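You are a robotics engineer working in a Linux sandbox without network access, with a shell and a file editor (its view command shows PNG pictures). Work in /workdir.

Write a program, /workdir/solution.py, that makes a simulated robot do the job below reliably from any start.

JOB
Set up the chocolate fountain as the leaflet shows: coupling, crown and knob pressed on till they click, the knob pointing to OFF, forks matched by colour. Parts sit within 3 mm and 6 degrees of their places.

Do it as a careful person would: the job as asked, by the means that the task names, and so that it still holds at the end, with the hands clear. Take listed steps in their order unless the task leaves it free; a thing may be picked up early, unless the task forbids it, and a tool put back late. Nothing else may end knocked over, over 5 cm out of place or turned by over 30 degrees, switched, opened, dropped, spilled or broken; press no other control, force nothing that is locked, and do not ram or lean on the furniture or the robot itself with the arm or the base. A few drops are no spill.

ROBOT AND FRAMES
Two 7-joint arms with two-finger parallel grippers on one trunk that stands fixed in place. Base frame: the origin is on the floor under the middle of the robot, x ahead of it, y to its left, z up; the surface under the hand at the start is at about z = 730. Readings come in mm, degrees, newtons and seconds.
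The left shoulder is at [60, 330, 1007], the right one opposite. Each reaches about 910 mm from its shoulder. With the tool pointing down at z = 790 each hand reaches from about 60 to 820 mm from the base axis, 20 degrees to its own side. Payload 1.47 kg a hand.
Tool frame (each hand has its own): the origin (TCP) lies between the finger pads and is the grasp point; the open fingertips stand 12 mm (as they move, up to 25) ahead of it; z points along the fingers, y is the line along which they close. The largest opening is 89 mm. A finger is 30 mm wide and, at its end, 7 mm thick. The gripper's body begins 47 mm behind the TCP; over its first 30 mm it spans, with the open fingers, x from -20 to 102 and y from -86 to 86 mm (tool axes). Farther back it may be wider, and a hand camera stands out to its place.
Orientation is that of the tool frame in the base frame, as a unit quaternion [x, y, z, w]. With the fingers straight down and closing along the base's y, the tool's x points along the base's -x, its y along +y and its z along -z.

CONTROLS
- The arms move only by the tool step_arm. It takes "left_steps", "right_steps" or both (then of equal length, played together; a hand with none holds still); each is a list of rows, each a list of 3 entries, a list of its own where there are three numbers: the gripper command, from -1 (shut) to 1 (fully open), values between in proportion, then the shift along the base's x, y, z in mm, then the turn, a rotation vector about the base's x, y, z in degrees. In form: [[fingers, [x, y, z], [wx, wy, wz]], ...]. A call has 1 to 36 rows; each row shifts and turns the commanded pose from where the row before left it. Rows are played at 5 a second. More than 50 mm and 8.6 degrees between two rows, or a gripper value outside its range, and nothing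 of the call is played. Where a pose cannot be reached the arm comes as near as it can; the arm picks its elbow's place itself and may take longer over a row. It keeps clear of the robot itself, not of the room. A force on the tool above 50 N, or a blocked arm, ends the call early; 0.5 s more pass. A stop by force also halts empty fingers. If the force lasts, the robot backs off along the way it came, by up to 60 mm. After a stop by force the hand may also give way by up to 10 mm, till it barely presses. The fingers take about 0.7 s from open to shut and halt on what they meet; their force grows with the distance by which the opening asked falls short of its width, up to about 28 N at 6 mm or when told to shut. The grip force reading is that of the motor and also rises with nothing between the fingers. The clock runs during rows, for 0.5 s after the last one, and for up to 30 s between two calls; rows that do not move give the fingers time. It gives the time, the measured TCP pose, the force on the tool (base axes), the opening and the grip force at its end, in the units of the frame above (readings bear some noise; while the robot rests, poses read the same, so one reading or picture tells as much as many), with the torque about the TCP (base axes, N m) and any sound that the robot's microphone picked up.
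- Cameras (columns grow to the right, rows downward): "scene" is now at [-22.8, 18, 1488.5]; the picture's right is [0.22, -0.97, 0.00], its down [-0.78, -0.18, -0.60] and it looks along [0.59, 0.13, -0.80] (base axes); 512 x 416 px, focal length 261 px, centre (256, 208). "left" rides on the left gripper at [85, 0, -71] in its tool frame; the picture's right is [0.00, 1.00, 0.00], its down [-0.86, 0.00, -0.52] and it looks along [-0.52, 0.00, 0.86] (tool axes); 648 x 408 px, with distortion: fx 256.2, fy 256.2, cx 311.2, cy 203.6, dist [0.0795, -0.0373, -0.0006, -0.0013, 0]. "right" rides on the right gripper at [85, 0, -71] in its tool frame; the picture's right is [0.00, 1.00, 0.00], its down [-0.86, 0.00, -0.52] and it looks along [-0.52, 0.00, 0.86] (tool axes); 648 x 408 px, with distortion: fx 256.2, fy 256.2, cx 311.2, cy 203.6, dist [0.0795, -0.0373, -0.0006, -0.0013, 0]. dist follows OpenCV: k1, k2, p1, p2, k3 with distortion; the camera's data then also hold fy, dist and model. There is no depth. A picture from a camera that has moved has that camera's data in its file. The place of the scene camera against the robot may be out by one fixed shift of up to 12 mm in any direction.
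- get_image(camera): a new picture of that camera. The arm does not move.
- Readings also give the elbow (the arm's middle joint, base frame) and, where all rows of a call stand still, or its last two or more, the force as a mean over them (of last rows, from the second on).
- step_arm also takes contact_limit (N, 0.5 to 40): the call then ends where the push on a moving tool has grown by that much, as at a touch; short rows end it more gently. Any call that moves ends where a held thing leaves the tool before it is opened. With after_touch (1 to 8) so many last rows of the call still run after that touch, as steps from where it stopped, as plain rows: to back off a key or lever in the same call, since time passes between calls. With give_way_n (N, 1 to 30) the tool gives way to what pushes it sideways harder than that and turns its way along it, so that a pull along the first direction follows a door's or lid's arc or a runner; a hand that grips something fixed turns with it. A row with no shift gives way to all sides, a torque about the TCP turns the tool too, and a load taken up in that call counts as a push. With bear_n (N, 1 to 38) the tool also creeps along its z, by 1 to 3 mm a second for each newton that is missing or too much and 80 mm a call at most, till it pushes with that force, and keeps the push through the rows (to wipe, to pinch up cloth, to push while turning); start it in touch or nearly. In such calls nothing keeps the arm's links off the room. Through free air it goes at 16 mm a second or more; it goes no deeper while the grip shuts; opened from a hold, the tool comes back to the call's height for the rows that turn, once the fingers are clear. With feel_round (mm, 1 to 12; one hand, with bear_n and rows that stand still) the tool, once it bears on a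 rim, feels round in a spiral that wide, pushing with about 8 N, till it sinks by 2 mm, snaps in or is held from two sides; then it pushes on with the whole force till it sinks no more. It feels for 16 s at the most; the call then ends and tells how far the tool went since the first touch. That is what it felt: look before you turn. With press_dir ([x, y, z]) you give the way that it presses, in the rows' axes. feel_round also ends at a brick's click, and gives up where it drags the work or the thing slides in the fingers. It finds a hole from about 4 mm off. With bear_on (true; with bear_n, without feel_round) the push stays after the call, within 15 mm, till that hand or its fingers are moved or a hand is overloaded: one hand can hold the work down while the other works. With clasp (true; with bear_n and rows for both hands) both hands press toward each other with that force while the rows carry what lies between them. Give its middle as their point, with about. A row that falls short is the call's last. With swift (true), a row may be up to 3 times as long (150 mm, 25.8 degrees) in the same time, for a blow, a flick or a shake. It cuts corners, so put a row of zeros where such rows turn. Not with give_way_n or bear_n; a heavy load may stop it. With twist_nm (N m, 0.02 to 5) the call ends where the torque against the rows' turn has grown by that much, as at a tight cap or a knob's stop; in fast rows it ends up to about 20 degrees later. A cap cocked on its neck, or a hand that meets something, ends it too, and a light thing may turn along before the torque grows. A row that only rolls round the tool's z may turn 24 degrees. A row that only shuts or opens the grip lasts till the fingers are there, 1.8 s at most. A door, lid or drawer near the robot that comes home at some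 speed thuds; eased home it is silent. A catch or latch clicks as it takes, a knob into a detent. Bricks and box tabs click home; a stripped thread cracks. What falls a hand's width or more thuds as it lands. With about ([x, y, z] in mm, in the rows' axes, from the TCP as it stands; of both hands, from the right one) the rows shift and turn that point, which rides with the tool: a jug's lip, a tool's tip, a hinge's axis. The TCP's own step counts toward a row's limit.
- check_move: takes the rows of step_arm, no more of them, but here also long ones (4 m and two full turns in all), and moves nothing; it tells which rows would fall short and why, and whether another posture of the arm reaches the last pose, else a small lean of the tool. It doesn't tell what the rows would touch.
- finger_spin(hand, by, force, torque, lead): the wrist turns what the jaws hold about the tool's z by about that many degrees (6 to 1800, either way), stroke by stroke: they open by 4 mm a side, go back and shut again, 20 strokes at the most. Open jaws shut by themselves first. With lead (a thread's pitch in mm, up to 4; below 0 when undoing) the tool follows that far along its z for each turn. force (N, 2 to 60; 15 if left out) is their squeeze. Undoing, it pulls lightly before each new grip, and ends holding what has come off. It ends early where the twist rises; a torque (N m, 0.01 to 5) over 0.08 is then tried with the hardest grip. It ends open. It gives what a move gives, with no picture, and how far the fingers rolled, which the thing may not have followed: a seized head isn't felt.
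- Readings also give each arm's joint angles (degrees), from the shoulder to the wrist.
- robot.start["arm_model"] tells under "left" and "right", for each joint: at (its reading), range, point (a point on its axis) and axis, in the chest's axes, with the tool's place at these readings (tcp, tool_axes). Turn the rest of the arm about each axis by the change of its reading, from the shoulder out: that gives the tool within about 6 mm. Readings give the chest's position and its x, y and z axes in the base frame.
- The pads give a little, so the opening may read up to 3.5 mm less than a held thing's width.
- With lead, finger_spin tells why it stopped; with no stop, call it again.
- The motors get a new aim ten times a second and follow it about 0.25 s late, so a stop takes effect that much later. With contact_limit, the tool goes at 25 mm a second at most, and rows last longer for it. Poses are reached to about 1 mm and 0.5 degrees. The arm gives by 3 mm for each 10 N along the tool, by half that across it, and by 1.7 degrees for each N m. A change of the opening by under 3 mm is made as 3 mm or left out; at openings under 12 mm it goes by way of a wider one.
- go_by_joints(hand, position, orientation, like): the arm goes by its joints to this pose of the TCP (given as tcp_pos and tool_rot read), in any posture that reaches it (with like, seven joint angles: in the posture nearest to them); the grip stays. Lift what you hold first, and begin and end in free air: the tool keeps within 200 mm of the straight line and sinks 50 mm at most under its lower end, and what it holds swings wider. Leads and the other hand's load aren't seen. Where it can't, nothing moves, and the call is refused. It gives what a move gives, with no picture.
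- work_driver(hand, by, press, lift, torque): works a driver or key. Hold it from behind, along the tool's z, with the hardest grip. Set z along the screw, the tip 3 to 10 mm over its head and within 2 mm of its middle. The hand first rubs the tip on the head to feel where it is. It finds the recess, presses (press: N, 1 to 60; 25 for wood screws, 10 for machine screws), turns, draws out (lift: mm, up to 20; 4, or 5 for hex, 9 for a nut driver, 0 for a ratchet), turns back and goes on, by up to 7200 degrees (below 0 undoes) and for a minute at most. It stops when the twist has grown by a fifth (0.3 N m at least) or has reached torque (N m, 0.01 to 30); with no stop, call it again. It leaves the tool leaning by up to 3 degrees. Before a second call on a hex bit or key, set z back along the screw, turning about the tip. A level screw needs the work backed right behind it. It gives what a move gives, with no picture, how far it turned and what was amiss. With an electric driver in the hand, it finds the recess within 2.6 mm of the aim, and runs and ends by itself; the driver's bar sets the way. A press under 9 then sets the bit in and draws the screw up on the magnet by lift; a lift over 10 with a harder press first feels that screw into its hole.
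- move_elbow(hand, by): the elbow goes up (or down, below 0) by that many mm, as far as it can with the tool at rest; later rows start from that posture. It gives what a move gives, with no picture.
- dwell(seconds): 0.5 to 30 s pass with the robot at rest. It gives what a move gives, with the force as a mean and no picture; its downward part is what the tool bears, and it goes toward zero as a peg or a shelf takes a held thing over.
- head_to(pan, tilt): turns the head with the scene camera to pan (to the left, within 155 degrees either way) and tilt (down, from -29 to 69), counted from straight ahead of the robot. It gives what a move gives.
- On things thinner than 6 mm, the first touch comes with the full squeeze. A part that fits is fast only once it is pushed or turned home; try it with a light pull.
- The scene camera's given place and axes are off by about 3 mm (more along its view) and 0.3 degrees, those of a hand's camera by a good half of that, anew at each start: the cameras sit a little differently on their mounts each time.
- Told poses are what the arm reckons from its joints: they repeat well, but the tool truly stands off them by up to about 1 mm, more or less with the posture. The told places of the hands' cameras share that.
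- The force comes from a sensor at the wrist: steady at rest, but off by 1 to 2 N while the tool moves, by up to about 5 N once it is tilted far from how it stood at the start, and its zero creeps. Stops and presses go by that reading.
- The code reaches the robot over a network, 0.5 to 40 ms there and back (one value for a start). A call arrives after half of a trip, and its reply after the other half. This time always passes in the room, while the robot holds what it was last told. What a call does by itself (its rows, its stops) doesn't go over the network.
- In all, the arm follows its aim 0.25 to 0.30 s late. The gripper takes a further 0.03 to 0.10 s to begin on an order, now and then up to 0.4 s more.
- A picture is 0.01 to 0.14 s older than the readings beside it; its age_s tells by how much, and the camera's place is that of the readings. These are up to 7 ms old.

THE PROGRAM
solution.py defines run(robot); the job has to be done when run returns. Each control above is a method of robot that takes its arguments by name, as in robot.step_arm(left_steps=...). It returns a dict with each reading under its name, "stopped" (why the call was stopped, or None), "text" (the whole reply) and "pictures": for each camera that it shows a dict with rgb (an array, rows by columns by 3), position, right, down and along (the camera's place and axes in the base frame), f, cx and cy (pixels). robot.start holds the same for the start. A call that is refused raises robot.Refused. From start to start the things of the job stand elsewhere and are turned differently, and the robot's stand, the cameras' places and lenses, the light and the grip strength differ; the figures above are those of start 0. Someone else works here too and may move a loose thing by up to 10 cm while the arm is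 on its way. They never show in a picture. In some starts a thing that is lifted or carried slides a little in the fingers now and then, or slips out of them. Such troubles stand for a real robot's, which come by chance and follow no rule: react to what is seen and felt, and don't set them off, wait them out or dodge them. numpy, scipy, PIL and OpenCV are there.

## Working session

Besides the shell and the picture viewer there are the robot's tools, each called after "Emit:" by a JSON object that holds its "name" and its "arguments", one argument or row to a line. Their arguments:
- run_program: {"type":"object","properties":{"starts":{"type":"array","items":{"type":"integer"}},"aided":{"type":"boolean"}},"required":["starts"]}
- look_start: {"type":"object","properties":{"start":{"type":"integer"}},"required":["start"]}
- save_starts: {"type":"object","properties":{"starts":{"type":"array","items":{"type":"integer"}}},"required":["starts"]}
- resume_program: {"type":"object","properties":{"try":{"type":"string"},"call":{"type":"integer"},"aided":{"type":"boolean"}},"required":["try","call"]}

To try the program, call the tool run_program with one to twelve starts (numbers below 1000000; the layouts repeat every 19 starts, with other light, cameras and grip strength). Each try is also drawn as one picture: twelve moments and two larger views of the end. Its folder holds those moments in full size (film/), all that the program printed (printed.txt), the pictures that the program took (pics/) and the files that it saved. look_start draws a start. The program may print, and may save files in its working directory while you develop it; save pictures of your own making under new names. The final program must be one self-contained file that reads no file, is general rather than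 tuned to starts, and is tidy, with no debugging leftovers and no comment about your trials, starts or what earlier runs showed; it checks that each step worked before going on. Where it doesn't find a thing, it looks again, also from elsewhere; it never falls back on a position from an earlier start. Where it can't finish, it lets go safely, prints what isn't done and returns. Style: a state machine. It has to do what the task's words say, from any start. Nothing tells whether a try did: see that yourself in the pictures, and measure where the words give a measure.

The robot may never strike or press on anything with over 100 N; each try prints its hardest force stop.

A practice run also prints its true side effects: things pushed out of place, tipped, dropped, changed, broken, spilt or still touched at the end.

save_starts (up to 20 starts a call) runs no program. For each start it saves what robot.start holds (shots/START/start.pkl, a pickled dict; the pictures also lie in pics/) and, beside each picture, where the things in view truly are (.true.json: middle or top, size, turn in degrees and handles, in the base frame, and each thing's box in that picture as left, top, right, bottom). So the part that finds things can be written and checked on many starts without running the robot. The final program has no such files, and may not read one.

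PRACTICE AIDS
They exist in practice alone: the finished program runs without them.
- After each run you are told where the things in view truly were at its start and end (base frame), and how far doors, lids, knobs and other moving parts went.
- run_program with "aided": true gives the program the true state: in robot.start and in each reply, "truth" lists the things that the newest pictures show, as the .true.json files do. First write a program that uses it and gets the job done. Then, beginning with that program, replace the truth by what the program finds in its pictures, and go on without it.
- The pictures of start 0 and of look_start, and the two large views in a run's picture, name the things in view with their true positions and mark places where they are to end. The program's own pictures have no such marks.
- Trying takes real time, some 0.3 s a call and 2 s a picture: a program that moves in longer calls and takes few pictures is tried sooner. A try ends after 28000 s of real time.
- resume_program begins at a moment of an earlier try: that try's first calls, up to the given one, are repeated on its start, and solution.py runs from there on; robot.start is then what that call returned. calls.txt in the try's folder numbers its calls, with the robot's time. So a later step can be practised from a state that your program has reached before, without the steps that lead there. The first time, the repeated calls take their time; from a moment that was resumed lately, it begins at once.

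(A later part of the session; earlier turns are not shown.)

Emit:
{"name": "run_program", "arguments": {
  "starts": [27,28,29,31,33,35,36]
}}

```text
start 27: the program ran to its end; ended at 790 s after 436 calls; force stops 0; side effects: none; picture: runs/024_start27/film.png
truly, at the start (base frame, mm): fountain base middle [530.0, 119.0, 766.0], turned -96.0 degrees; fountain basin middle [512.0, 390.0, 759.0], turned -90.0 degrees; fountain auger middle [500.0, -290.0, 796.0], turned -90.0 degrees; fountain tower middle [586.0, -375.0, 793.0], turned -27.0 degrees; large tier middle [585.0, -140.0, 753.0], turned -90.0 degrees; middle tier middle [452.0, -130.0, 753.0], turned -90.0 degrees; small tier middle [347.0, -288.0, 753.0], turned -67.0 degrees; cup of raspberries middle [711.0, 504.0, 751.0], turned -9.0 degrees; cup of marshmallows middle [324.0, 289.0, 757.0], turned -169.0 degrees; fondue fork middle [629.0, 392.0, 801.0], turned -90.0 degrees; fondue fork middle [629.0, 504.0, 801.0], turned -90.0 degrees; fondue fork middle [629.0, 336.0, 801.0], turned -90.0 degrees; fondue fork middle [629.0, 448.0, 801.0], turned -90.0 degrees; drive coupling middle [320.0, -109.0, 740.0], turned 125.0 degrees; fountain crown middle [439.0, -257.0, 749.0], turned -78.0 degrees; control knob middle [321.0, -159.0, 739.0], turned -32.0 degrees
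truly, at the end (base frame, mm): fountain base middle [530.0, 119.0, 766.0], turned -96.0 degrees; fountain basin middle [552.0, 118.0, 809.0], turned -97.0 degrees; fountain auger middle [552.0, 117.0, 860.0], turned -96.0 degrees; fountain tower middle [552.0, 118.0, 857.0], turned -17.0 degrees; large tier middle [552.0, 117.0, 840.0], turned -81.0 degrees; middle tier middle [552.0, 117.0, 868.0], turned -96.0 degrees; small tier middle [552.0, 118.0, 896.0], turned -58.0 degrees; cup of raspberries middle [503.0, 236.0, 760.0], turned -120.0 degrees; cup of marshmallows middle [478.0, 10.0, 760.0], turned 171.0 degrees; fondue fork middle [578.0, 245.0, 811.0], turned -96.0 degrees; fondue fork middle [611.0, 205.0, 811.0], turned -112.0 degrees; fondue fork middle [592.0, 18.0, 811.0], turned -96.0 degrees; fondue fork middle [551.0, -13.0, 810.0], turned -97.0 degrees; fountain crown middle [552.0, 118.0, 921.0], turned -85.0 degrees; control knob middle [460.0, 127.0, 759.0], turned -96.0 degrees; basin board middle [499.0, 420.0, 755.0], turned -90.0 degrees
The fountain is set up.
END robot 790s real 1657s calls 436 pics 107

start 28: the program ran to its end; ended at 791 s after 440 calls; force stops 0; side effects: none; picture: runs/024_start28/film.png
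truly, at the start (base frame, mm): fountain base middle [634.0, 168.0, 766.0], turned -96.0 degrees; fountain basin middle [612.0, 440.0, 759.0], turned -90.0 degrees; fountain auger middle [600.0, -240.0, 796.0], turned -90.0 degrees; fountain tower middle [636.0, -327.0, 793.0], turned 180.0 degrees; large tier middle [685.0, -90.0, 753.0], turned -90.0 degrees; middle tier middle [552.0, -80.0, 753.0], turned -90.0 degrees; small tier middle [431.0, -271.0, 749.0], turned 58.0 degrees; cup of raspberries middle [794.0, 549.0, 751.0], turned 33.0 degrees; cup of marshmallows middle [423.0, 451.0, 757.0], turned -133.0 degrees; fondue fork middle [729.0, 442.0, 801.0], turned -90.0 degrees; fondue fork middle [729.0, 554.0, 801.0], turned -90.0 degrees; fondue fork middle [729.0, 386.0, 801.0], turned -90.0 degrees; fondue fork middle [729.0, 498.0, 801.0], turned -90.0 degrees; drive coupling middle [422.0, 23.0, 740.0], turned -141.0 degrees; fountain crown middle [588.0, -165.0, 749.0], turned -90.0 degrees; control knob middle [461.0, -97.0, 749.0], turned 4.0 degrees
truly, at the end (base frame, mm): fountain base middle [634.0, 168.0, 766.0], turned -96.0 degrees; fountain basin middle [656.0, 165.0, 809.0], turned -97.0 degrees; fountain auger middle [656.0, 166.0, 860.0], turned -96.0 degrees; fountain tower middle [657.0, 166.0, 857.0], turned -171.0 degrees; large tier middle [657.0, 166.0, 840.0], turned -97.0 degrees; middle tier middle [657.0, 165.0, 868.0], turned -96.0 degrees; small tier middle [657.0, 166.0, 896.0], turned 66.0 degrees; cup of raspberries middle [607.0, 286.0, 760.0], turned -64.0 degrees; cup of marshmallows middle [582.0, 60.0, 760.0], turned -66.0 degrees; fondue fork middle [682.0, 295.0, 811.0], turned -96.0 degrees; fondue fork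 middle [718.0, 253.0, 811.0], turned -111.0 degrees; fondue fork middle [697.0, 64.0, 810.0], turned -96.0 degrees; fondue fork middle [654.0, 37.0, 811.0], turned -96.0 degrees; fountain crown middle [657.0, 166.0, 921.0], turned -96.0 degrees; control knob middle [564.0, 176.0, 759.0], turned -97.0 degrees; basin board middle [600.0, 470.0, 755.0], turned -90.0 degrees
The fountain is set up.
END robot 791s real 1591s calls 440 pics 106

start 29: the program ran to its end; ended at 907 s after 499 calls; force stops 0; side effects: none; picture: runs/024_start29/film.png
truly, at the start (base frame, mm): fountain base middle [523.0, 57.0, 766.0], turned -92.0 degrees; fountain basin middle [563.0, 379.0, 759.0], turned 176.0 degrees; fountain auger middle [550.0, -340.0, 796.0], turned -90.0 degrees; fountain tower middle [585.0, -406.0, 793.0], turned 109.0 degrees; large tier middle [635.0, -190.0, 753.0], turned -90.0 degrees; middle tier middle [502.0, -180.0, 753.0], turned -90.0 degrees; small tier middle [456.0, -350.0, 753.0], turned -78.0 degrees; cup of raspberries middle [402.0, 478.0, 761.0], turned -6.0 degrees; cup of marshmallows middle [375.0, 393.0, 757.0], turned 167.0 degrees; fondue fork middle [679.0, 342.0, 801.0], turned -90.0 degrees; fondue fork middle [679.0, 454.0, 801.0], turned -90.0 degrees; fondue fork middle [679.0, 286.0, 801.0], turned -90.0 degrees; fondue fork middle [679.0, 398.0, 801.0], turned -90.0 degrees; drive coupling middle [385.0, -76.0, 740.0], turned 156.0 degrees; fountain crown middle [538.0, -265.0, 749.0], turned -90.0 degrees; control knob middle [403.0, -246.0, 749.0], turned 57.0 degrees
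truly, at the end (base frame, mm): fountain base middle [523.0, 57.0, 766.0], turned -92.0 degrees; fountain basin middle [545.0, 56.0, 809.0], turned 175.0 degrees; fountain tower middle [545.0, 57.0, 857.0], turned 57.0 degrees; large tier middle [545.0, 57.0, 840.0], turned -92.0 degrees; middle tier middle [545.0, 57.0, 868.0], turned -92.0 degrees; small tier middle [546.0, 57.0, 896.0], turned -77.0 degrees; cup of raspberries middle [487.0, 171.0, 760.0], turned 27.0 degrees; cup of marshmallows middle [480.0, -56.0, 760.0], turned 150.0 degrees; fondue fork middle [559.0, 186.0, 810.0], turned -93.0 degrees; fondue fork middle [596.0, 150.0, 810.0], turned -89.0 degrees; fondue fork middle [590.0, -42.0, 810.0], turned -92.0 degrees; fondue fork middle [551.0, -73.0, 811.0], turned -92.0 degrees; fountain crown middle [545.0, 57.0, 921.0], turned -92.0 degrees; control knob middle [452.0, 59.0, 759.0], turned -91.0 degrees; basin board middle [550.0, 370.0, 755.0], turned -90.0 degrees; tier board middle [550.0, -245.0, 741.0], turned -90.0 degrees
tower: stopped in row 8 (right hand): the held thing left the tool; the commanded pose is now the measured one
The fountain is set up.
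END robot 907s real 1747s calls 499 pics 123

start 31: the program ran to its end; ended at 849 s after 481 calls; force stops 0; side effects: none; picture: runs/024_start31/film.png
truly, at the start (base frame, mm): fountain base middle [569.0, 159.0, 766.0], turned -95.0 degrees; fountain basin middle [576.0, 415.0, 759.0], turned -92.0 degrees; fountain auger middle [550.0, -240.0, 796.0], turned -90.0 degrees; fountain tower middle [825.0, -257.0, 753.0], turned 152.0 degrees; large tier middle [635.0, -90.0, 753.0], turned -90.0 degrees; middle tier middle [502.0, -80.0, 753.0], turned -90.0 degrees; small tier middle [450.0, -307.0, 749.0], turned -143.0 degrees; cup of raspberries middle [618.0, 628.0, 751.0], turned -3.0 degrees; cup of marshmallows middle [445.0, 383.0, 761.0], turned -104.0 degrees; fondue fork middle [679.0, 442.0, 801.0], turned -90.0 degrees; fondue fork middle [679.0, 554.0, 801.0], turned -90.0 degrees; fondue fork middle [679.0, 386.0, 801.0], turned -90.0 degrees; fondue fork middle [679.0, 498.0, 801.0], turned -90.0 degrees; drive coupling middle [396.0, 12.0, 740.0], turned 179.0 degrees; fountain crown middle [538.0, -165.0, 749.0], turned -90.0 degrees; control knob middle [382.0, -83.0, 744.0], turned -49.0 degrees
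truly, at the end (base frame, mm): fountain base middle [569.0, 159.0, 766.0], turned -95.0 degrees; fountain basin middle [592.0, 157.0, 809.0], turned -97.0 degrees; fountain auger middle [592.0, 157.0, 860.0], turned -79.0 degrees; fountain tower middle [591.0, 157.0, 857.0], turned 38.0 degrees; large tier middle [591.0, 158.0, 840.0], turned -97.0 degrees; middle tier middle [592.0, 157.0, 868.0], turned -95.0 degrees; small tier middle [591.0, 157.0, 896.0], turned -162.0 degrees; cup of raspberries middle [539.0, 275.0, 760.0], turned -22.0 degrees; cup of marshmallows middle [520.0, 49.0, 760.0], turned -164.0 degrees; fondue fork middle [612.0, 286.0, 811.0], turned -96.0 degrees; fondue fork middle [647.0, 249.0, 811.0], turned -109.0 degrees; fondue fork middle [632.0, 57.0, 810.0], turned -95.0 degrees; fondue fork middle [593.0, 26.0, 810.0], turned -95.0 degrees; fountain crown middle [591.0, 157.0, 921.0], turned -80.0 degrees; control knob middle [498.0, 165.0, 759.0], turned -96.0 degrees; basin board middle [550.0, 470.0, 755.0], turned -90.0 degrees
crown: stopped in row 7 (right hand): the held thing left the tool; the commanded pose is now the measured one
The fountain is set up.
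END robot 849s real 1720s calls 481 pics 120

start 33: the program ran to its end; ended at 845 s after 467 calls; force stops 0; side effects: none; picture: runs/024_start33/film.png
truly, at the start (base frame, mm): fountain base middle [642.0, 207.0, 766.0], turned -87.0 degrees; fountain basin middle [612.0, 499.0, 759.0], turned -90.0 degrees; fountain auger middle [600.0, -190.0, 796.0], turned -90.0 degrees; fountain tower middle [820.0, -322.0, 753.0], turned 33.0 degrees; large tier middle [685.0, -40.0, 753.0], turned -90.0 degrees; middle tier middle [552.0, -30.0, 753.0], turned -90.0 degrees; small tier middle [618.0, -270.0, 743.0], turned 90.0 degrees; cup of raspberries middle [599.0, 633.0, 761.0], turned 139.0 degrees; cup of marshmallows middle [453.0, 447.0, 761.0], turned -134.0 degrees; fondue fork middle [729.0, 502.0, 801.0], turned -90.0 degrees; fondue fork middle [728.0, 614.0, 801.0], turned -90.0 degrees; fondue fork middle [729.0, 446.0, 801.0], turned -90.0 degrees; fondue fork middle [728.0, 558.0, 801.0], turned -90.0 degrees; drive coupling middle [460.0, -12.0, 750.0], turned 105.0 degrees; fountain crown middle [624.0, -137.0, 749.0], turned 173.0 degrees; control knob middle [423.0, -64.0, 739.0], turned 180.0 degrees
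truly, at the end (base frame, mm): fountain base middle [642.0, 208.0, 766.0], turned -87.0 degrees; fountain basin middle [666.0, 209.0, 809.0], turned -87.0 degrees; fountain auger middle [665.0, 209.0, 860.0], turned -87.0 degrees; fountain tower middle [665.0, 210.0, 857.0], turned 48.0 degrees; large tier middle [666.0, 210.0, 840.0], turned -88.0 degrees; middle tier middle [666.0, 210.0, 868.0], turned -87.0 degrees; small tier middle [666.0, 210.0, 896.0], turned 107.0 degrees; cup of raspberries middle [598.0, 319.0, 760.0], turned 127.0 degrees; cup of marshmallows middle [609.0, 91.0, 760.0], turned -131.0 degrees; fondue fork middle [668.0, 339.0, 810.0], turned -87.0 degrees; fondue fork middle [710.0, 305.0, 811.0], turned -117.0 degrees; fondue fork middle [722.0, 116.0, 810.0], turned -88.0 degrees; fondue fork middle [684.0, 79.0, 810.0], turned -87.0 degrees; fountain crown middle [665.0, 210.0, 921.0], turned 176.0 degrees; control knob middle [572.0, 204.0, 759.0], turned -87.0 degrees; basin board middle [599.0, 529.0, 755.0], turned -89.0 degrees
The fountain is set up.
END robot 845s real 1702s calls 467 pics 111

start 35: the program ran to its end; ended at 316 s after 209 calls; force stops 3, the hardest at 50 N; side effects: none; picture: runs/024_start35/film.png
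truly, at the start (base frame, mm): fountain base middle [497.0, 160.0, 766.0], turned -95.0 degrees; fountain basin middle [462.0, 440.0, 759.0], turned -90.0 degrees; fountain auger middle [450.0, -240.0, 796.0], turned -90.0 degrees; fountain tower middle [535.0, -307.0, 793.0], turned -37.0 degrees; large tier middle [535.0, -90.0, 753.0], turned -90.0 degrees; middle tier middle [402.0, -80.0, 753.0], turned -90.0 degrees; small tier middle [354.0, -292.0, 750.0], turned 34.0 degrees; cup of raspberries middle [365.0, 622.0, 751.0], turned 22.0 degrees; cup of marshmallows middle [285.0, 434.0, 759.0], turned -117.0 degrees; fondue fork middle [579.0, 442.0, 801.0], turned -90.0 degrees; fondue fork middle [579.0, 554.0, 801.0], turned -90.0 degrees; fondue fork middle [579.0, 386.0, 801.0], turned -90.0 degrees; fondue fork middle [579.0, 498.0, 801.0], turned -90.0 degrees; drive coupling middle [277.0, -34.0, 740.0], turned -133.0 degrees; fountain crown middle [438.0, -165.0, 749.0], turned -90.0 degrees; control knob middle [328.0, -125.0, 749.0], turned -90.0 degrees
truly, at the end (base frame, mm): fountain base middle [468.0, 220.0, 766.0], turned -92.0 degrees; fountain basin middle [469.0, 466.0, 759.0], turned -93.0 degrees; fountain auger middle [450.0, -240.0, 796.0], turned -90.0 degrees; fountain tower middle [535.0, -307.0, 793.0], turned -37.0 degrees; large tier middle [535.0, -90.0, 753.0], turned -90.0 degrees; middle tier middle [402.0, -80.0, 753.0], turned -90.0 degrees; small tier middle [354.0, -292.0, 750.0], turned 34.0 degrees; cup of raspberries middle [371.0, 654.0, 751.0], turned 41.0 degrees; cup of marshmallows middle [284.0, 455.0, 757.0], turned -89.0 degrees; fondue fork middle [588.0, 464.0, 800.0], turned -94.0 degrees; fondue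 fork middle [599.0, 575.0, 801.0], turned -94.0 degrees; fondue fork middle [584.0, 408.0, 800.0], turned -94.0 degrees; fondue fork middle [591.0, 520.0, 800.0], turned -95.0 degrees; drive coupling middle [277.0, -34.0, 740.0], turned -133.0 degrees; fountain crown middle [438.0, -165.0, 749.0], turned -90.0 degrees; control knob middle [424.0, 164.0, 759.0], turned -93.0 degrees
knob: the left arm can't get there
knob: it doesn't sit at its place
knob: the left arm fell short of its pose
knob: the left arm fell short of its pose
knob: the left arm fell short of its pose
knob: the left arm fell short of its pose
knob: the left arm fell short of its pose
knob: the left arm fell short of its pose
knob: stopped in row 7 (left hand): the force on the tool passed its limit at 50 N (the readings are from after the stop); the commanded pose is now the measured one
knob: the left arm fell short of its pose
knob: the left arm fell short of its pose
knob: stopped in row 3 (left hand): the force on the tool passed its limit at 50 N (the readings are from after the stop); the commanded pose is now the measured one
knob: the fingers met something
knob: stopped in row 3 (left hand): the force on the tool passed its limit at 50 N (the readings are from after the stop); the commanded pose is now the measured one
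Not done: knob, coupling, basin, auger, tower, large tier, middle tier, small tier, crown, raspberries, marshmallows, green fork, blue fork, yellow fork, red fork
END robot 316s real 937s calls 209 pics 60

start 36: the program ran to its end; ended at 839 s after 469 calls; force stops 0; side effects: none; picture: runs/024_start36/film.png
truly, at the start (base frame, mm): fountain base middle [512.0, 168.0, 766.0], turned -89.0 degrees; fountain basin middle [562.0, 440.0, 759.0], turned -90.0 degrees; fountain auger middle [550.0, -240.0, 796.0], turned -90.0 degrees; fountain tower middle [739.0, -274.0, 793.0], turned 58.0 degrees; large tier middle [635.0, -90.0, 753.0], turned -90.0 degrees; middle tier middle [502.0, -80.0, 753.0], turned -90.0 degrees; small tier middle [398.0, -197.0, 753.0], turned 94.0 degrees; cup of raspberries middle [420.0, 454.0, 761.0], turned -24.0 degrees; cup of marshmallows middle [575.0, 583.0, 761.0], turned -61.0 degrees; fondue fork middle [679.0, 442.0, 801.0], turned -90.0 degrees; fondue fork middle [679.0, 554.0, 801.0], turned -90.0 degrees; fondue fork middle [679.0, 386.0, 801.0], turned -90.0 degrees; fondue fork middle [679.0, 498.0, 801.0], turned -90.0 degrees; drive coupling middle [371.0, -59.0, 739.0], turned 128.0 degrees; fountain crown middle [607.0, -204.0, 749.0], turned 119.0 degrees; control knob middle [428.0, -125.0, 749.0], turned -90.0 degrees
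truly, at the end (base frame, mm): fountain base middle [512.0, 168.0, 766.0], turned -89.0 degrees; fountain basin middle [534.0, 169.0, 809.0], turned -89.0 degrees; fountain auger middle [534.0, 169.0, 860.0], turned -89.0 degrees; fountain tower middle [534.0, 169.0, 857.0], turned 59.0 degrees; large tier middle [535.0, 170.0, 840.0], turned -90.0 degrees; middle tier middle [534.0, 169.0, 868.0], turned -89.0 degrees; small tier middle [535.0, 169.0, 896.0], turned 95.0 degrees; cup of raspberries middle [471.0, 281.0, 760.0], turned 7.0 degrees; cup of marshmallows middle [474.0, 54.0, 760.0], turned -75.0 degrees; fondue fork middle [544.0, 298.0, 811.0], turned -89.0 degrees; fondue fork middle [585.0, 265.0, 811.0], turned -119.0 degrees; fondue fork middle [585.0, 73.0, 810.0], turned -89.0 degrees; fondue fork middle [546.0, 38.0, 811.0], turned -88.0 degrees; fountain crown middle [534.0, 169.0, 921.0], turned 120.0 degrees; control knob middle [441.0, 167.0, 759.0], turned -89.0 degrees; basin board middle [550.0, 470.0, 755.0], turned -90.0 degrees
The fountain is set up.
END robot 838s real 1731s calls 469 pics 111
```

```bash
cd /workdir && grep -v "^   search\|on_seat" runs/024_start35/log.txt | cut -c1-210 | sed -n 3,62p; echo; sed -n 20,75p runs/024_start35/moves.txt | cut -c1-170
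```

```text
   base[520.9 159.3 729.5] -4.7 [array([453.2, 472.3]), array([ 451. , -144.2])] [Calibration(shift=array([ 0.3, -0.1, -1.7]), warmth=np.float32(0.6823862)), Calibration(shift=array([0.6, 1.6, 2.4]), warmth=np.
   knob [ 329 -124  749] t0; coupling [278 -34 740] t91; basin [464 442 760] t0; auger [ 451 -240  796] t0; tower [ 536 -306  792] t0; large tier [536 -89 753] t0; middle tier [402 -79 753] t0; small tier [240 
FIND knob [#31 p12 42s real 510s]
   recognise knob 0.72 [ 328.9 -125.7  749.1] t0.0 1s
   [ 328.9 -125.7  749.1] t0.0 plan left c1.8 lean20 az-75>-80 short0.0
PICK knob [#37 p14 80s real 548s]
    check_move every row is in reach
   #44 97s step l {'contact_limit': 6} p[ 328.7 -127.4  773.4] F[0.1 0.1 0.3] o40.0 j[39, 24, 18, 132, -3, 7, -17] 
   [ 328.4 -125.7  749. ] t0.2 open 28.7 held [-9.6  0.  22.3] [ 19.7   0.3 -53.8]
CARRY knob [#46 p15 100s real 572s]
>>> knob: the left arm can't get there
PUT_DOWN knob [#50 p15 107s real 587s]
   #54 117s step l {'contact_limit': 4} p[ 329.5 -127.2  773.1] F[ 0.3 -0.2  0.7] o28.7 j[32, 25, 24, 131, -16, 7, -7] ['stopped in row 16 (left hand): TOUCH']
FIND knob [#56 p15 119s real 608s]
   recognise knob 0.73 [ 329.2 -125.5  749.4] t0.0 1s
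   [ 329.2 -125.5  749.4] t0.0 plan left c1.9 lean10 az-45>-50 short0.0
PICK knob [#60 p17 123s real 617s]
    check_move every row is in reach
   #68 142s step l {'contact_limit': 6} p[ 332.6 -128.5  771.9] F[ 0.  -0.2  0.1] o40.9 j[54, 25, 5, 123, -12, 23, 24] 
   [ 329.4 -125.5  749.1] t0.2 open 28.7 held [-8.1  0.  21.5] [ 10.2  -0.  -56.4]
CARRY knob [#70 p18 145s real 640s]
   aim held [-8.   0.  21.6] [ 10.3  -0.1 -56.4] [403.3 196.9 793.9] t0.3 base[521.1 159.8 729.3] -4.2
   aim held [-8.   0.1 21.6] [ 10.3  -0.2 -56.4] [428.2 166.3 794.6] t0.4 base[521.  160.4 730.3] -4.1
SEAT knob [#75 p20 151s real 650s]
   #77 154s step l {'contact_limit': 4.0} p[430.5 164.2 799.5] F[-0.7  0.   0. ] o28.7 j[29, 2, -5, 150, 13, 19, -37] ['stopped in row 10 (left hand): TOUCH']
   left 17.6
   left 17.6
   aim held [-8.   0.  21.6] [ 10.5  -0.2 -56.3] [428.4 167.3 781.6] t0.4 base[521.6 159.7 730.5] -4.7
   #81 158s step l {'contact_limit': 8.0} p[430.6 164.3 798.7] F[-2.2 -1.6  1.5] o28.7 j[29, 2, -5, 150, 15, 18, -39] ['stopped in row 7 (left hand): TOUCH']
   left 16.6
   left 16.6
   aim held [-8.3  0.1 21.5] [ 10.6  -0.3 -56.3] [428.8 167.6 781.4] t0.2 base[521.4 159.6 730.2] -5.3
   #85 163s step l {'contact_limit': 8.0} p[427.1 164.7 787.7] F[-2.9 -1.1  0.6] o28.7 j[28, 4, -4, 150, 17, 17, -42] ['stopped in row 11 (left hand): TOUCH']
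   left 5.9
   #86 165s step l {'contact_limit': 12} p[427.8 163.6 785.8] F[-3.1 -1.3  1.2] o28.7 j[28, 4, -4, 150, 18, 16, -42] ['stopped in row 4 (left hand): TOUCH']
   #87 167s step l {'contact_limit': 15} p[428.4 162.6 782.1] F[-1.  -0.6  0.6] o28.7 j[29, 5, -4, 150, 18, 15, -42] ['stopped in row 8 (left hand): TOUCH']
   #88 169s step l {'contact_limit': 18} p[428.4 162.5 781.9] F[-0.6 -0.3  0.5] o28.7 j[29, 5, -4, 150, 18, 15, -42] ['stopped in row 8 (left hand): TOUCH']
   #89 171s step l {'contact_limit': 21} p[428.6 162.4 781.8] F[-0.8 -0.3  0.5] o28.7 j[28, 5, -4, 150, 18, 15, -42] ['stopped in row 8 (left hand): TOUCH']
   #90 173s step l {'contact_limit': 24} p[428.7 162.3 781.7] F[-1.   0.5  3.3] o28.7 j[28, 6, -3, 150, 18, 16, -42] ['stopped in row 9 (left hand): TOUCH']
CHECK knob [#92 p22 176s real 694s]
>>> knob: it doesn't sit at its place
FIND knob [#98 p24 182s real 703s]
   recognise knob 0.50 [425.5 164.2 759.2] t0.0 1s
   [425.5 164.2 759.2] t0.0 plan left c1.9 lean10 az-3>-5 short0.0
PICK knob [#102 p26 185s real 712s]
    check_move every row is in reach
>>> knob: the left arm fell short of its pose
FIND knob [#107 p27 192s real 722s]
   recognise knob 0.51 [425.3 164.1 759.2] t0.0 1s
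   [425.3 164.1 759.2] t0.0 plan left c1.9 lean10 az-3>-5 short0.0
PICK knob [#111 p29 196s real 731s]
    check_move every row is in reach
>>> knob: the left arm fell short of its pose
FIND knob [#116 p30 203s real 740s]
   recognise knob 0.50 [425.5 164.2 759.1] t0.0 2s
   [425.5 164.2 759.1] t0.0 plan left c1.9 lean10 az-3>-5 short0.0
PICK knob [#120 p32 207s real 751s]
    check_move every row is in reach
>>> knob: the left arm fell short of its pose
FIND knob [#125 p33 216s real 761s]

   #32 73s step l  p[ 483.8  478.  1055.9] F[-0.2  0.2  0.3] o88.7 j[45, -51, -54, 136, -46, 52, 12] 
   #33 74s go_b l  p[ 483.6  478.5 1055.7] F[-0.5 -0.1  0.3] o88.7 j[60, -70, -56, 134, -64, 69, 24] 
   #34 79s step l  p[349.5 -69.9 818.2] F[0.1 0.3 0.3] o88.7 j[150, -51, -101, 138, -101, 35, 61] 
   #36 80s step l  p[ 272.3 -116.   818.4] F[-0.1  0.   0.3] o88.7 j[162, -50, -100, 138, -104, 42, 76] 
   #38 87s step l  p[ 484.1  478.3 1055.1] F[-0.4  0.   0.1] o88.7 j[64, -75, -56, 133, -68, 74, 26] 
   #39 89s go_b l  p[ 483.9  479.1 1055.1] F[-0.2  0.1  0.2] o88.7 j[-14, -26, -8, 138, 13, 39, -31] 
   #40 94s step l  p[ 328.6 -127.8  798.4] F[ 0.3 -0.2  0.2] o88.7 j[38, 20, 20, 132, -2, 10, -17] 
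   #43 96s step l  p[ 329.2 -127.5  792.7] F[0.1 0.  0.4] o40.0 j[38, 21, 20, 132, -2, 9, -18] 
   #44 97s step l {'contact_limit': 6} p[ 328.7 -127.4  773.4] F[0.1 0.1 0.3] o40.0 j[39, 24, 18, 132, -3, 7, -17] 
   #45 98s step l  p[ 328.8 -127.1  773.3] F[ 0.1 -0.1  0.3] o28.7 j[39, 24, 18, 132, -3, 7, -17] 
   #46 100s step l  p[ 328.7 -127.   801.2] F[ 0.3 -0.3 -0.1] o28.7 j[37, 20, 21, 132, -1, 11, -18] 
   #47 101s step l  p[ 328.8 -126.9  815.9] F[ 0.  -0.1  0.1] o28.7 j[36, 17, 22, 132, 0, 13, -19] 
   #48 105s step l  p[414.7 200.4 817.7] F[-10.4  -7.    3.5] o28.7 j[-10, -4, 24, 151, 42, 32, -101] 
   #49 106s step l  p[434.7 169.4 819.5] F[ 0.3 -0.1  0.1] o28.7 j[-8, 0, 27, 148, 40, 28, -95] 
   #50 107s step l  p[435.8 169.6 824.7] F[ 0.  -0.1 -0.1] o28.7 j[-8, -1, 27, 148, 39, 29, -94] 
   #51 108s step l  p[434.7 169.5 845.7] F[ 0.3 -0.3 -0.1] o28.7 j[-8, -5, 26, 147, 38, 33, -92] 
   #52 112s step l  p[ 329.  -127.6  846.4] F[0.2 0.1 0. ] o28.7 j[22, 15, 36, 132, -6, 18, -14] 
   #53 113s step l  p[ 328.6 -126.5  801.7] F[ 0.  -0.1  0.1] o28.7 j[28, 21, 29, 132, -13, 11, -9] 
   #54 117s step l {'contact_limit': 4} p[ 329.5 -127.2  773.1] F[ 0.3 -0.2  0.7] o28.7 j[32, 25, 24, 131, -16, 7, -7] ['stopped in row 16 (left hand): TOUCH']
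   #55 118s step l  p[ 329.5 -127.2  773.1] F[ 0.3 -0.1  0.2] o40.9 j[32, 25, 24, 131, -16, 7, -7] 
   #56 119s step l  p[ 329.3 -126.7  803.2] F[0.1 0.  0.1] o40.9 j[28, 21, 29, 132, -13, 12, -9] 
   #57 121s step l  p[349.9 -71.6 817.7] F[0.  0.2 0.3] o88.7 j[35, 12, 16, 148, -11, -10, 1] 
   #59 123s step l  p[ 270.9 -117.9  818.9] F[-0.4  0.   0.4] o88.7 j[83, 12, -15, 148, 11, -10, -1] 
   #61 127s step l  p[ 270.9 -117.6 1055.1] F[0.  0.1 0.1] o88.7 j[126, -31, -52, 130, -44, 45, 37] 
   #62 132s step l  p[ 483.7  478.6 1054.9] F[-0.3  0.4  0.4] o88.7 j[65, -76, -55, 133, -69, 76, 27] 
   #63 134s go_b l  p[ 483.4  478.7 1055.4] F[-0.6  0.   0.3] o88.7 j[21, -34, -39, 138, -18, 41, -8] 
   #64 138s step l  p[ 332.5 -129.1  797.6] F[ 0.  -0.1  0.3] o88.7 j[52, 21, 8, 123, -12, 26, 24] 
   #67 140s step l  p[ 332.6 -128.8  792.3] F[0.  0.3 0.1] o40.9 j[52, 22, 8, 123, -12, 26, 24] 
   #68 142s step l {'contact_limit': 6} p[ 332.6 -128.5  771.9] F[ 0.  -0.2  0.1] o40.9 j[54, 25, 5, 123, -12, 23, 24] 
   #69 143s step l  p[ 332.8 -128.   771.7] F[0.1 0.  0.3] o28.7 j[54, 25, 5, 123, -12, 23, 24] 
   #70 145s step l  p[ 332.3 -128.8  800. ] F[0.1 0.  0.1] o28.7 j[53, 21, 6, 123, -10, 27, 23] 
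   #71 146s step l  p[ 332.2 -128.4  815.2] F[0.2 0.1 0.2] o28.7 j[53, 19, 7, 123, -10, 29, 22] 
   #72 149s step l  p[406.  193.7 816.6] F[ 0.3 -0.2  0.2] o28.7 j[27, -7, -7, 156, 11, 22, -39] 
   #74 151s step l  p[430.9 163.4 817.3] F[ 0.1 -0.2  0.3] o28.7 j[29, -1, -5, 149, 12, 22, -37] 
   #76 152s step l  p[430.6 164.7 812.5] F[0.1 0.  0.3] o28.7 j[29, 0, -5, 150, 12, 21, -37] 
   #77 154s step l {'contact_limit': 4.0} p[430.5 164.2 799.5] F[-0.7  0.   0. ] o28.7 j[29, 2, -5, 150, 13, 19, -37] ['stopped in row 10 (left hand): TOUCH']
   #78 155s step l  p[430.9 164.2 804.2] F[0.1 0.  0. ] o28.7 j[29, 1, -5, 150, 12, 20, -37] 
   #80 156s step l  p[430.8 164.3 805.3] F[0.  0.  0.1] o28.7 j[29, 1, -5, 150, 14, 20, -38] 
   #81 158s step l {'contact_limit': 8.0} p[430.6 164.3 798.7] F[-2.2 -1.6  1.5] o28.7 j[29, 2, -5, 150, 15, 18, -39] ['stopped in row 7 (left hand): TOUCH']
   #82 159s step l  p[431.4 164.5 804. ] F[0. 0. 0.] o28.7 j[28, 1, -5, 150, 14, 19, -39] 
   #84 160s step l  p[429.1 165.4 803.2] F[ 0.2 -0.1  0.1] o28.7 j[28, 1, -5, 150, 14, 20, -40] 
   #85 163s step l {'contact_limit': 8.0} p[427.1 164.7 787.7] F[-2.9 -1.1  0.6] o28.7 j[28, 4, -4, 150, 17, 17, -42] ['stopped in row 11 (left hand): TOUCH']
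   #86 165s step l {'contact_limit': 12} p[427.8 163.6 785.8] F[-3.1 -1.3  1.2] o28.7 j[28, 4, -4, 150, 18, 16, -42] ['stopped in row 4 (left hand): TOUCH']
   #87 167s step l {'contact_limit': 15} p[428.4 162.6 782.1] F[-1.  -0.6  0.6] o28.7 j[29, 5, -4, 150, 18, 15, -42] ['stopped in row 8 (left hand): TOUCH']
   #88 169s step l {'contact_limit': 18} p[428.4 162.5 781.9] F[-0.6 -0.3  0.5] o28.7 j[29, 5, -4, 150, 18, 15, -42] ['stopped in row 8 (left hand): TOUCH']
   #89 171s step l {'contact_limit': 21} p[428.6 162.4 781.8] F[-0.8 -0.3  0.5] o28.7 j[28, 5, -4, 150, 18, 15, -42] ['stopped in row 8 (left hand): TOUCH']
   #90 173s step l {'contact_limit': 24} p[428.7 162.3 781.7] F[-1.   0.5  3.3] o28.7 j[28, 6, -3, 150, 18, 16, -42] ['stopped in row 9 (left hand): TOUCH']
   #91 174s step l  p[426.4 160.3 780.7] F[-2.3 -4.5 -1. ] o40.3 j[29, 5, -3, 150, 18, 15, -42] 
   #92 176s step l  p[429.2 162.7 814.1] F[-0.2  0.1  0.2] o40.9 j[29, -1, -5, 150, 12, 21, -37] 
   #93 177s step l  p[428.4 162.7 829.6] F[ 0.1 -0.2  0. ] o40.9 j[28, -4, -5, 150, 10, 24, -36] 
   #94 179s step l  p[415.1 124.3 837.9] F[0.  0.1 0.2] o88.7 j[30, 1, 0, 140, 0, 39, 6] 
   #96 180s step l  p[451.  208.5 836.3] F[ 0.3 -0.5  0.1] o88.7 j[23, 1, -6, 140, 0, 40, -7] 
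   #98 182s step l  p[451.4 207.9 876.5] F[ 0.1 -0.1  0.1] o88.7 j[23, -4, -5, 137, 0, 47, -6] 
   #99 183s step l  p[447.3 203.3 836.5] F[ 0.4 -0.2  0.2] o88.7 j[23, 1, -5, 140, 0, 40, -6] 
   #101 185s step l  p[410.8 121.  836.7] F[ 0.3 -0.5  0.2] o88.7 j[29, 0, 2, 140, 0, 39, 6] 
   #103 188s step l  p[430.1 164.4 807.1] F[-0.1 -0.2  0.1] o88.7 j[26, 1, -1, 150, -11, 20, 32] 
```

```bash
cd /workdir && sed -n 75,140p runs/024_start35/moves.txt | cut -c1-130 | awk 'NR<8 || NR>28'; cd dev; python3 view.py 024_35 f 2 19 20 27 29
```

```text
   #103 188s step l  p[430.1 164.4 807.1] F[-0.1 -0.2  0.1] o88.7 j[26, 1, -1, 150, -11, 20, 32] 
   #106 191s step l  p[432.1 166.5 816.4] F[-11.3   8.7  30.8] o44.1 j[26, -1, -1, 150, -15, 22, 36] 
   #107 192s step l  p[430.3 164.6 841.5] F[-0.1 -0.3  0.2] o41.2 j[26, -5, -1, 149, -8, 27, 29] 
   #108 195s step l  p[447.5 203.2 837.3] F[ 0.2 -0.4  0.1] o88.7 j[24, 0, -6, 140, 0, 40, -6] 
   #110 196s step l  p[411.4 122.1 837.4] F[ 0.3 -0.2  0.4] o88.7 j[30, 0, 1, 140, 0, 40, 7] 
   #112 200s step l  p[429.5 163.7 807.5] F[-0.2 -0.2  0.5] o88.7 j[26, 0, -2, 150, -9, 20, 30] 
   #115 202s step l  p[432.5 166.9 816.4] F[-11.1   8.   31.4] o43.5 j[27, -1, -2, 149, -14, 22, 35] 
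   #153 251s step l  p[448.8 202.8 837.2] F[ 0.2 -0.1  0.4] o88.7 j[28, 1, -10, 140, 0, 39, -6] 
   #155 252s step l  p[410.8 120.7 837.4] F[0.1 0.1 0.3] o88.7 j[34, 0, -3, 140, 0, 40, 6] 
   #157 256s step l  p[430.1 162.3 809.1] F[ 0.6 -1.4  2.5] o89.3 j[30, 0, -6, 150, 4, 20, -13] 
   #160 258s step l  p[431.3 164.2 809.7] F[-1.3  0.9  2.6] o50.5 j[30, 0, -6, 150, 2, 19, -10] ['stopped in row 7 (left hand): th
   #161 259s step l  p[432.3 163.6 851.2] F[0.2 0.  0.3] o42.0 j[30, -7, -6, 149, 0, 27, -10] 
   #162 261s step l  p[447.6 203.7 837.7] F[ 0.7 -0.2  0.2] o88.7 j[26, 0, -8, 140, 0, 39, -7] 
   #164 262s step l  p[411.  120.1 837.8] F[ 0.4 -0.1  0.2] o88.7 j[32, 1, -2, 140, 0, 40, 6] 
   #166 266s step l  p[431.1 161.8 808.6] F[ 0.9 -1.5  3.5] o89.6 j[29, 0, -5, 150, 5, 19, -14] 
   #169 268s step l  p[430.9 163.6 810.8] F[-5.7  6.4 22.9] o43.2 j[29, 0, -5, 151, 1, 18, -10] 
   #170 269s step l  p[427.7 161.5 840.7] F[ 0.3 -0.1  0.1] o41.2 j[28, -5, -4, 150, 2, 26, -11] 
   #171 272s step l  p[448.1 203.5 837.3] F[ 0.3 -0.2  0.2] o88.4 j[25, 0, -7, 140, 0, 39, -6] 
   #173 273s step l  p[411.3 119.7 837.9] F[ 0.2 -0.2 -0.1] o88.4 j[31, 1, 0, 140, 0, 40, 6] 
   #175 277s step l  p[430.2 164.9 807.6] F[ 0.1 -0.2  0.2] o88.4 j[28, 1, -3, 150, -10, 20, 30] 
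   #178 279s step l  p[432.5 166.4 816.1] F[-10.1  10.4  30.7] o44.1 j[28, -1, -3, 150, -15, 22, 35] 
   #179 280s step l  p[429.8 163.8 841.1] F[0.3 0.1 0. ] o40.9 j[28, -5, -3, 149, -8, 27, 28] 
   #180 283s step l  p[447.8 203.5 837.3] F[0.3 0.  0.3] o88.7 j[26, 0, -8, 140, 0, 39, -6] 
   #182 284s step l  p[411.  121.1 837.7] F[ 0.  -0.3 -0.1] o88.7 j[32, 0, -1, 140, 0, 40, 6] 
   #184 288s step l  p[430.1 164.1 807.1] F[ 0.1 -0.2  0.8] o88.7 j[28, 1, -4, 150, -10, 21, 30] 
   #187 289s step l  p[432.5 169.6 815.9] F[-0.1  0.2  0.1] o56.3 j[28, -1, -4, 149, -14, 23, 34] ['stopped in row 3 (left hand): 
   #188 290s step l  p[432.5 169.5 856.3] F[-0.2  0.   0. ] o40.3 j[29, -7, -4, 148, -10, 31, 31] 
   #189 293s step l  p[448.  203.6 836.6] F[ 0.3 -0.1  0.4] o88.7 j[28, 1, -10, 140, 0, 39, -6] 
   #191 295s step l  p[410.7 121.1 837.5] F[0.1 0.2 0. ] o88.7 j[34, 0, -3, 140, 0, 40, 6] 
   #193 298s step l  p[430.3 160.7 808.8] F[ 0.5 -1.   2.8] o89.6 j[30, 0, -6, 150, 6, 19, -14] 
   #196 300s step l  p[427.6 160.2 800.6] F[-1.3 -3.   2.3] o40.3 j[30, 2, -5, 151, 6, 18, -14] 
   #197 301s step l {'contact_limit': 6} p[427.  160.9 799.3] F[-2.  -1.4  0. ] o40.3 j[30, 2, -5, 151, 6, 18, -14] ['stopped in r
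   #198 302s step l  p[427.8 161.8 840. ] F[0.3 0.  0.2] o40.9 j[30, -5, -6, 149, 2, 26, -11] 
   #199 305s step l  p[448.6 202.8 838.2] F[ 0.1 -0.3  0.4] o88.7 j[26, 0, -8, 140, 0, 39, -6] 
   #201 306s step l  p[410.8 120.5 836.6] F[0.2 0.  0.4] o88.7 j[32, 1, -1, 140, 0, 40, 6] 
   #203 310s step l  p[431.4 161.8 808.9] F[ 0.4 -1.1  3.2] o89.6 j[29, 0, -4, 150, 3, 19, -12] 
   #206 311s step l  p[437.1 169.8 820.2] F[0.1 0.  0.9] o50.8 j[28, -1, -5, 150, -1, 21, -9] ['stopped in row 3 (left hand): the 
   #207 312s step l  p[437.8 169.3 835.4] F[-0.1 -0.1  0.2] o40.9 j[28, -4, -5, 150, 0, 23, -10] 
   #208 315s step l  p[ 482.9  478.6 1054.7] F[-0.3  0.   0.5] o40.9 j[6, -29, -26, 139, -4, 39, -18] 
   #209 316s go_b l  p[ 483.8  478.6 1055.6] F[-0.4  0.1  0.4] o40.9 j[8, -30, -28, 139, -6, 39, -17] 
```

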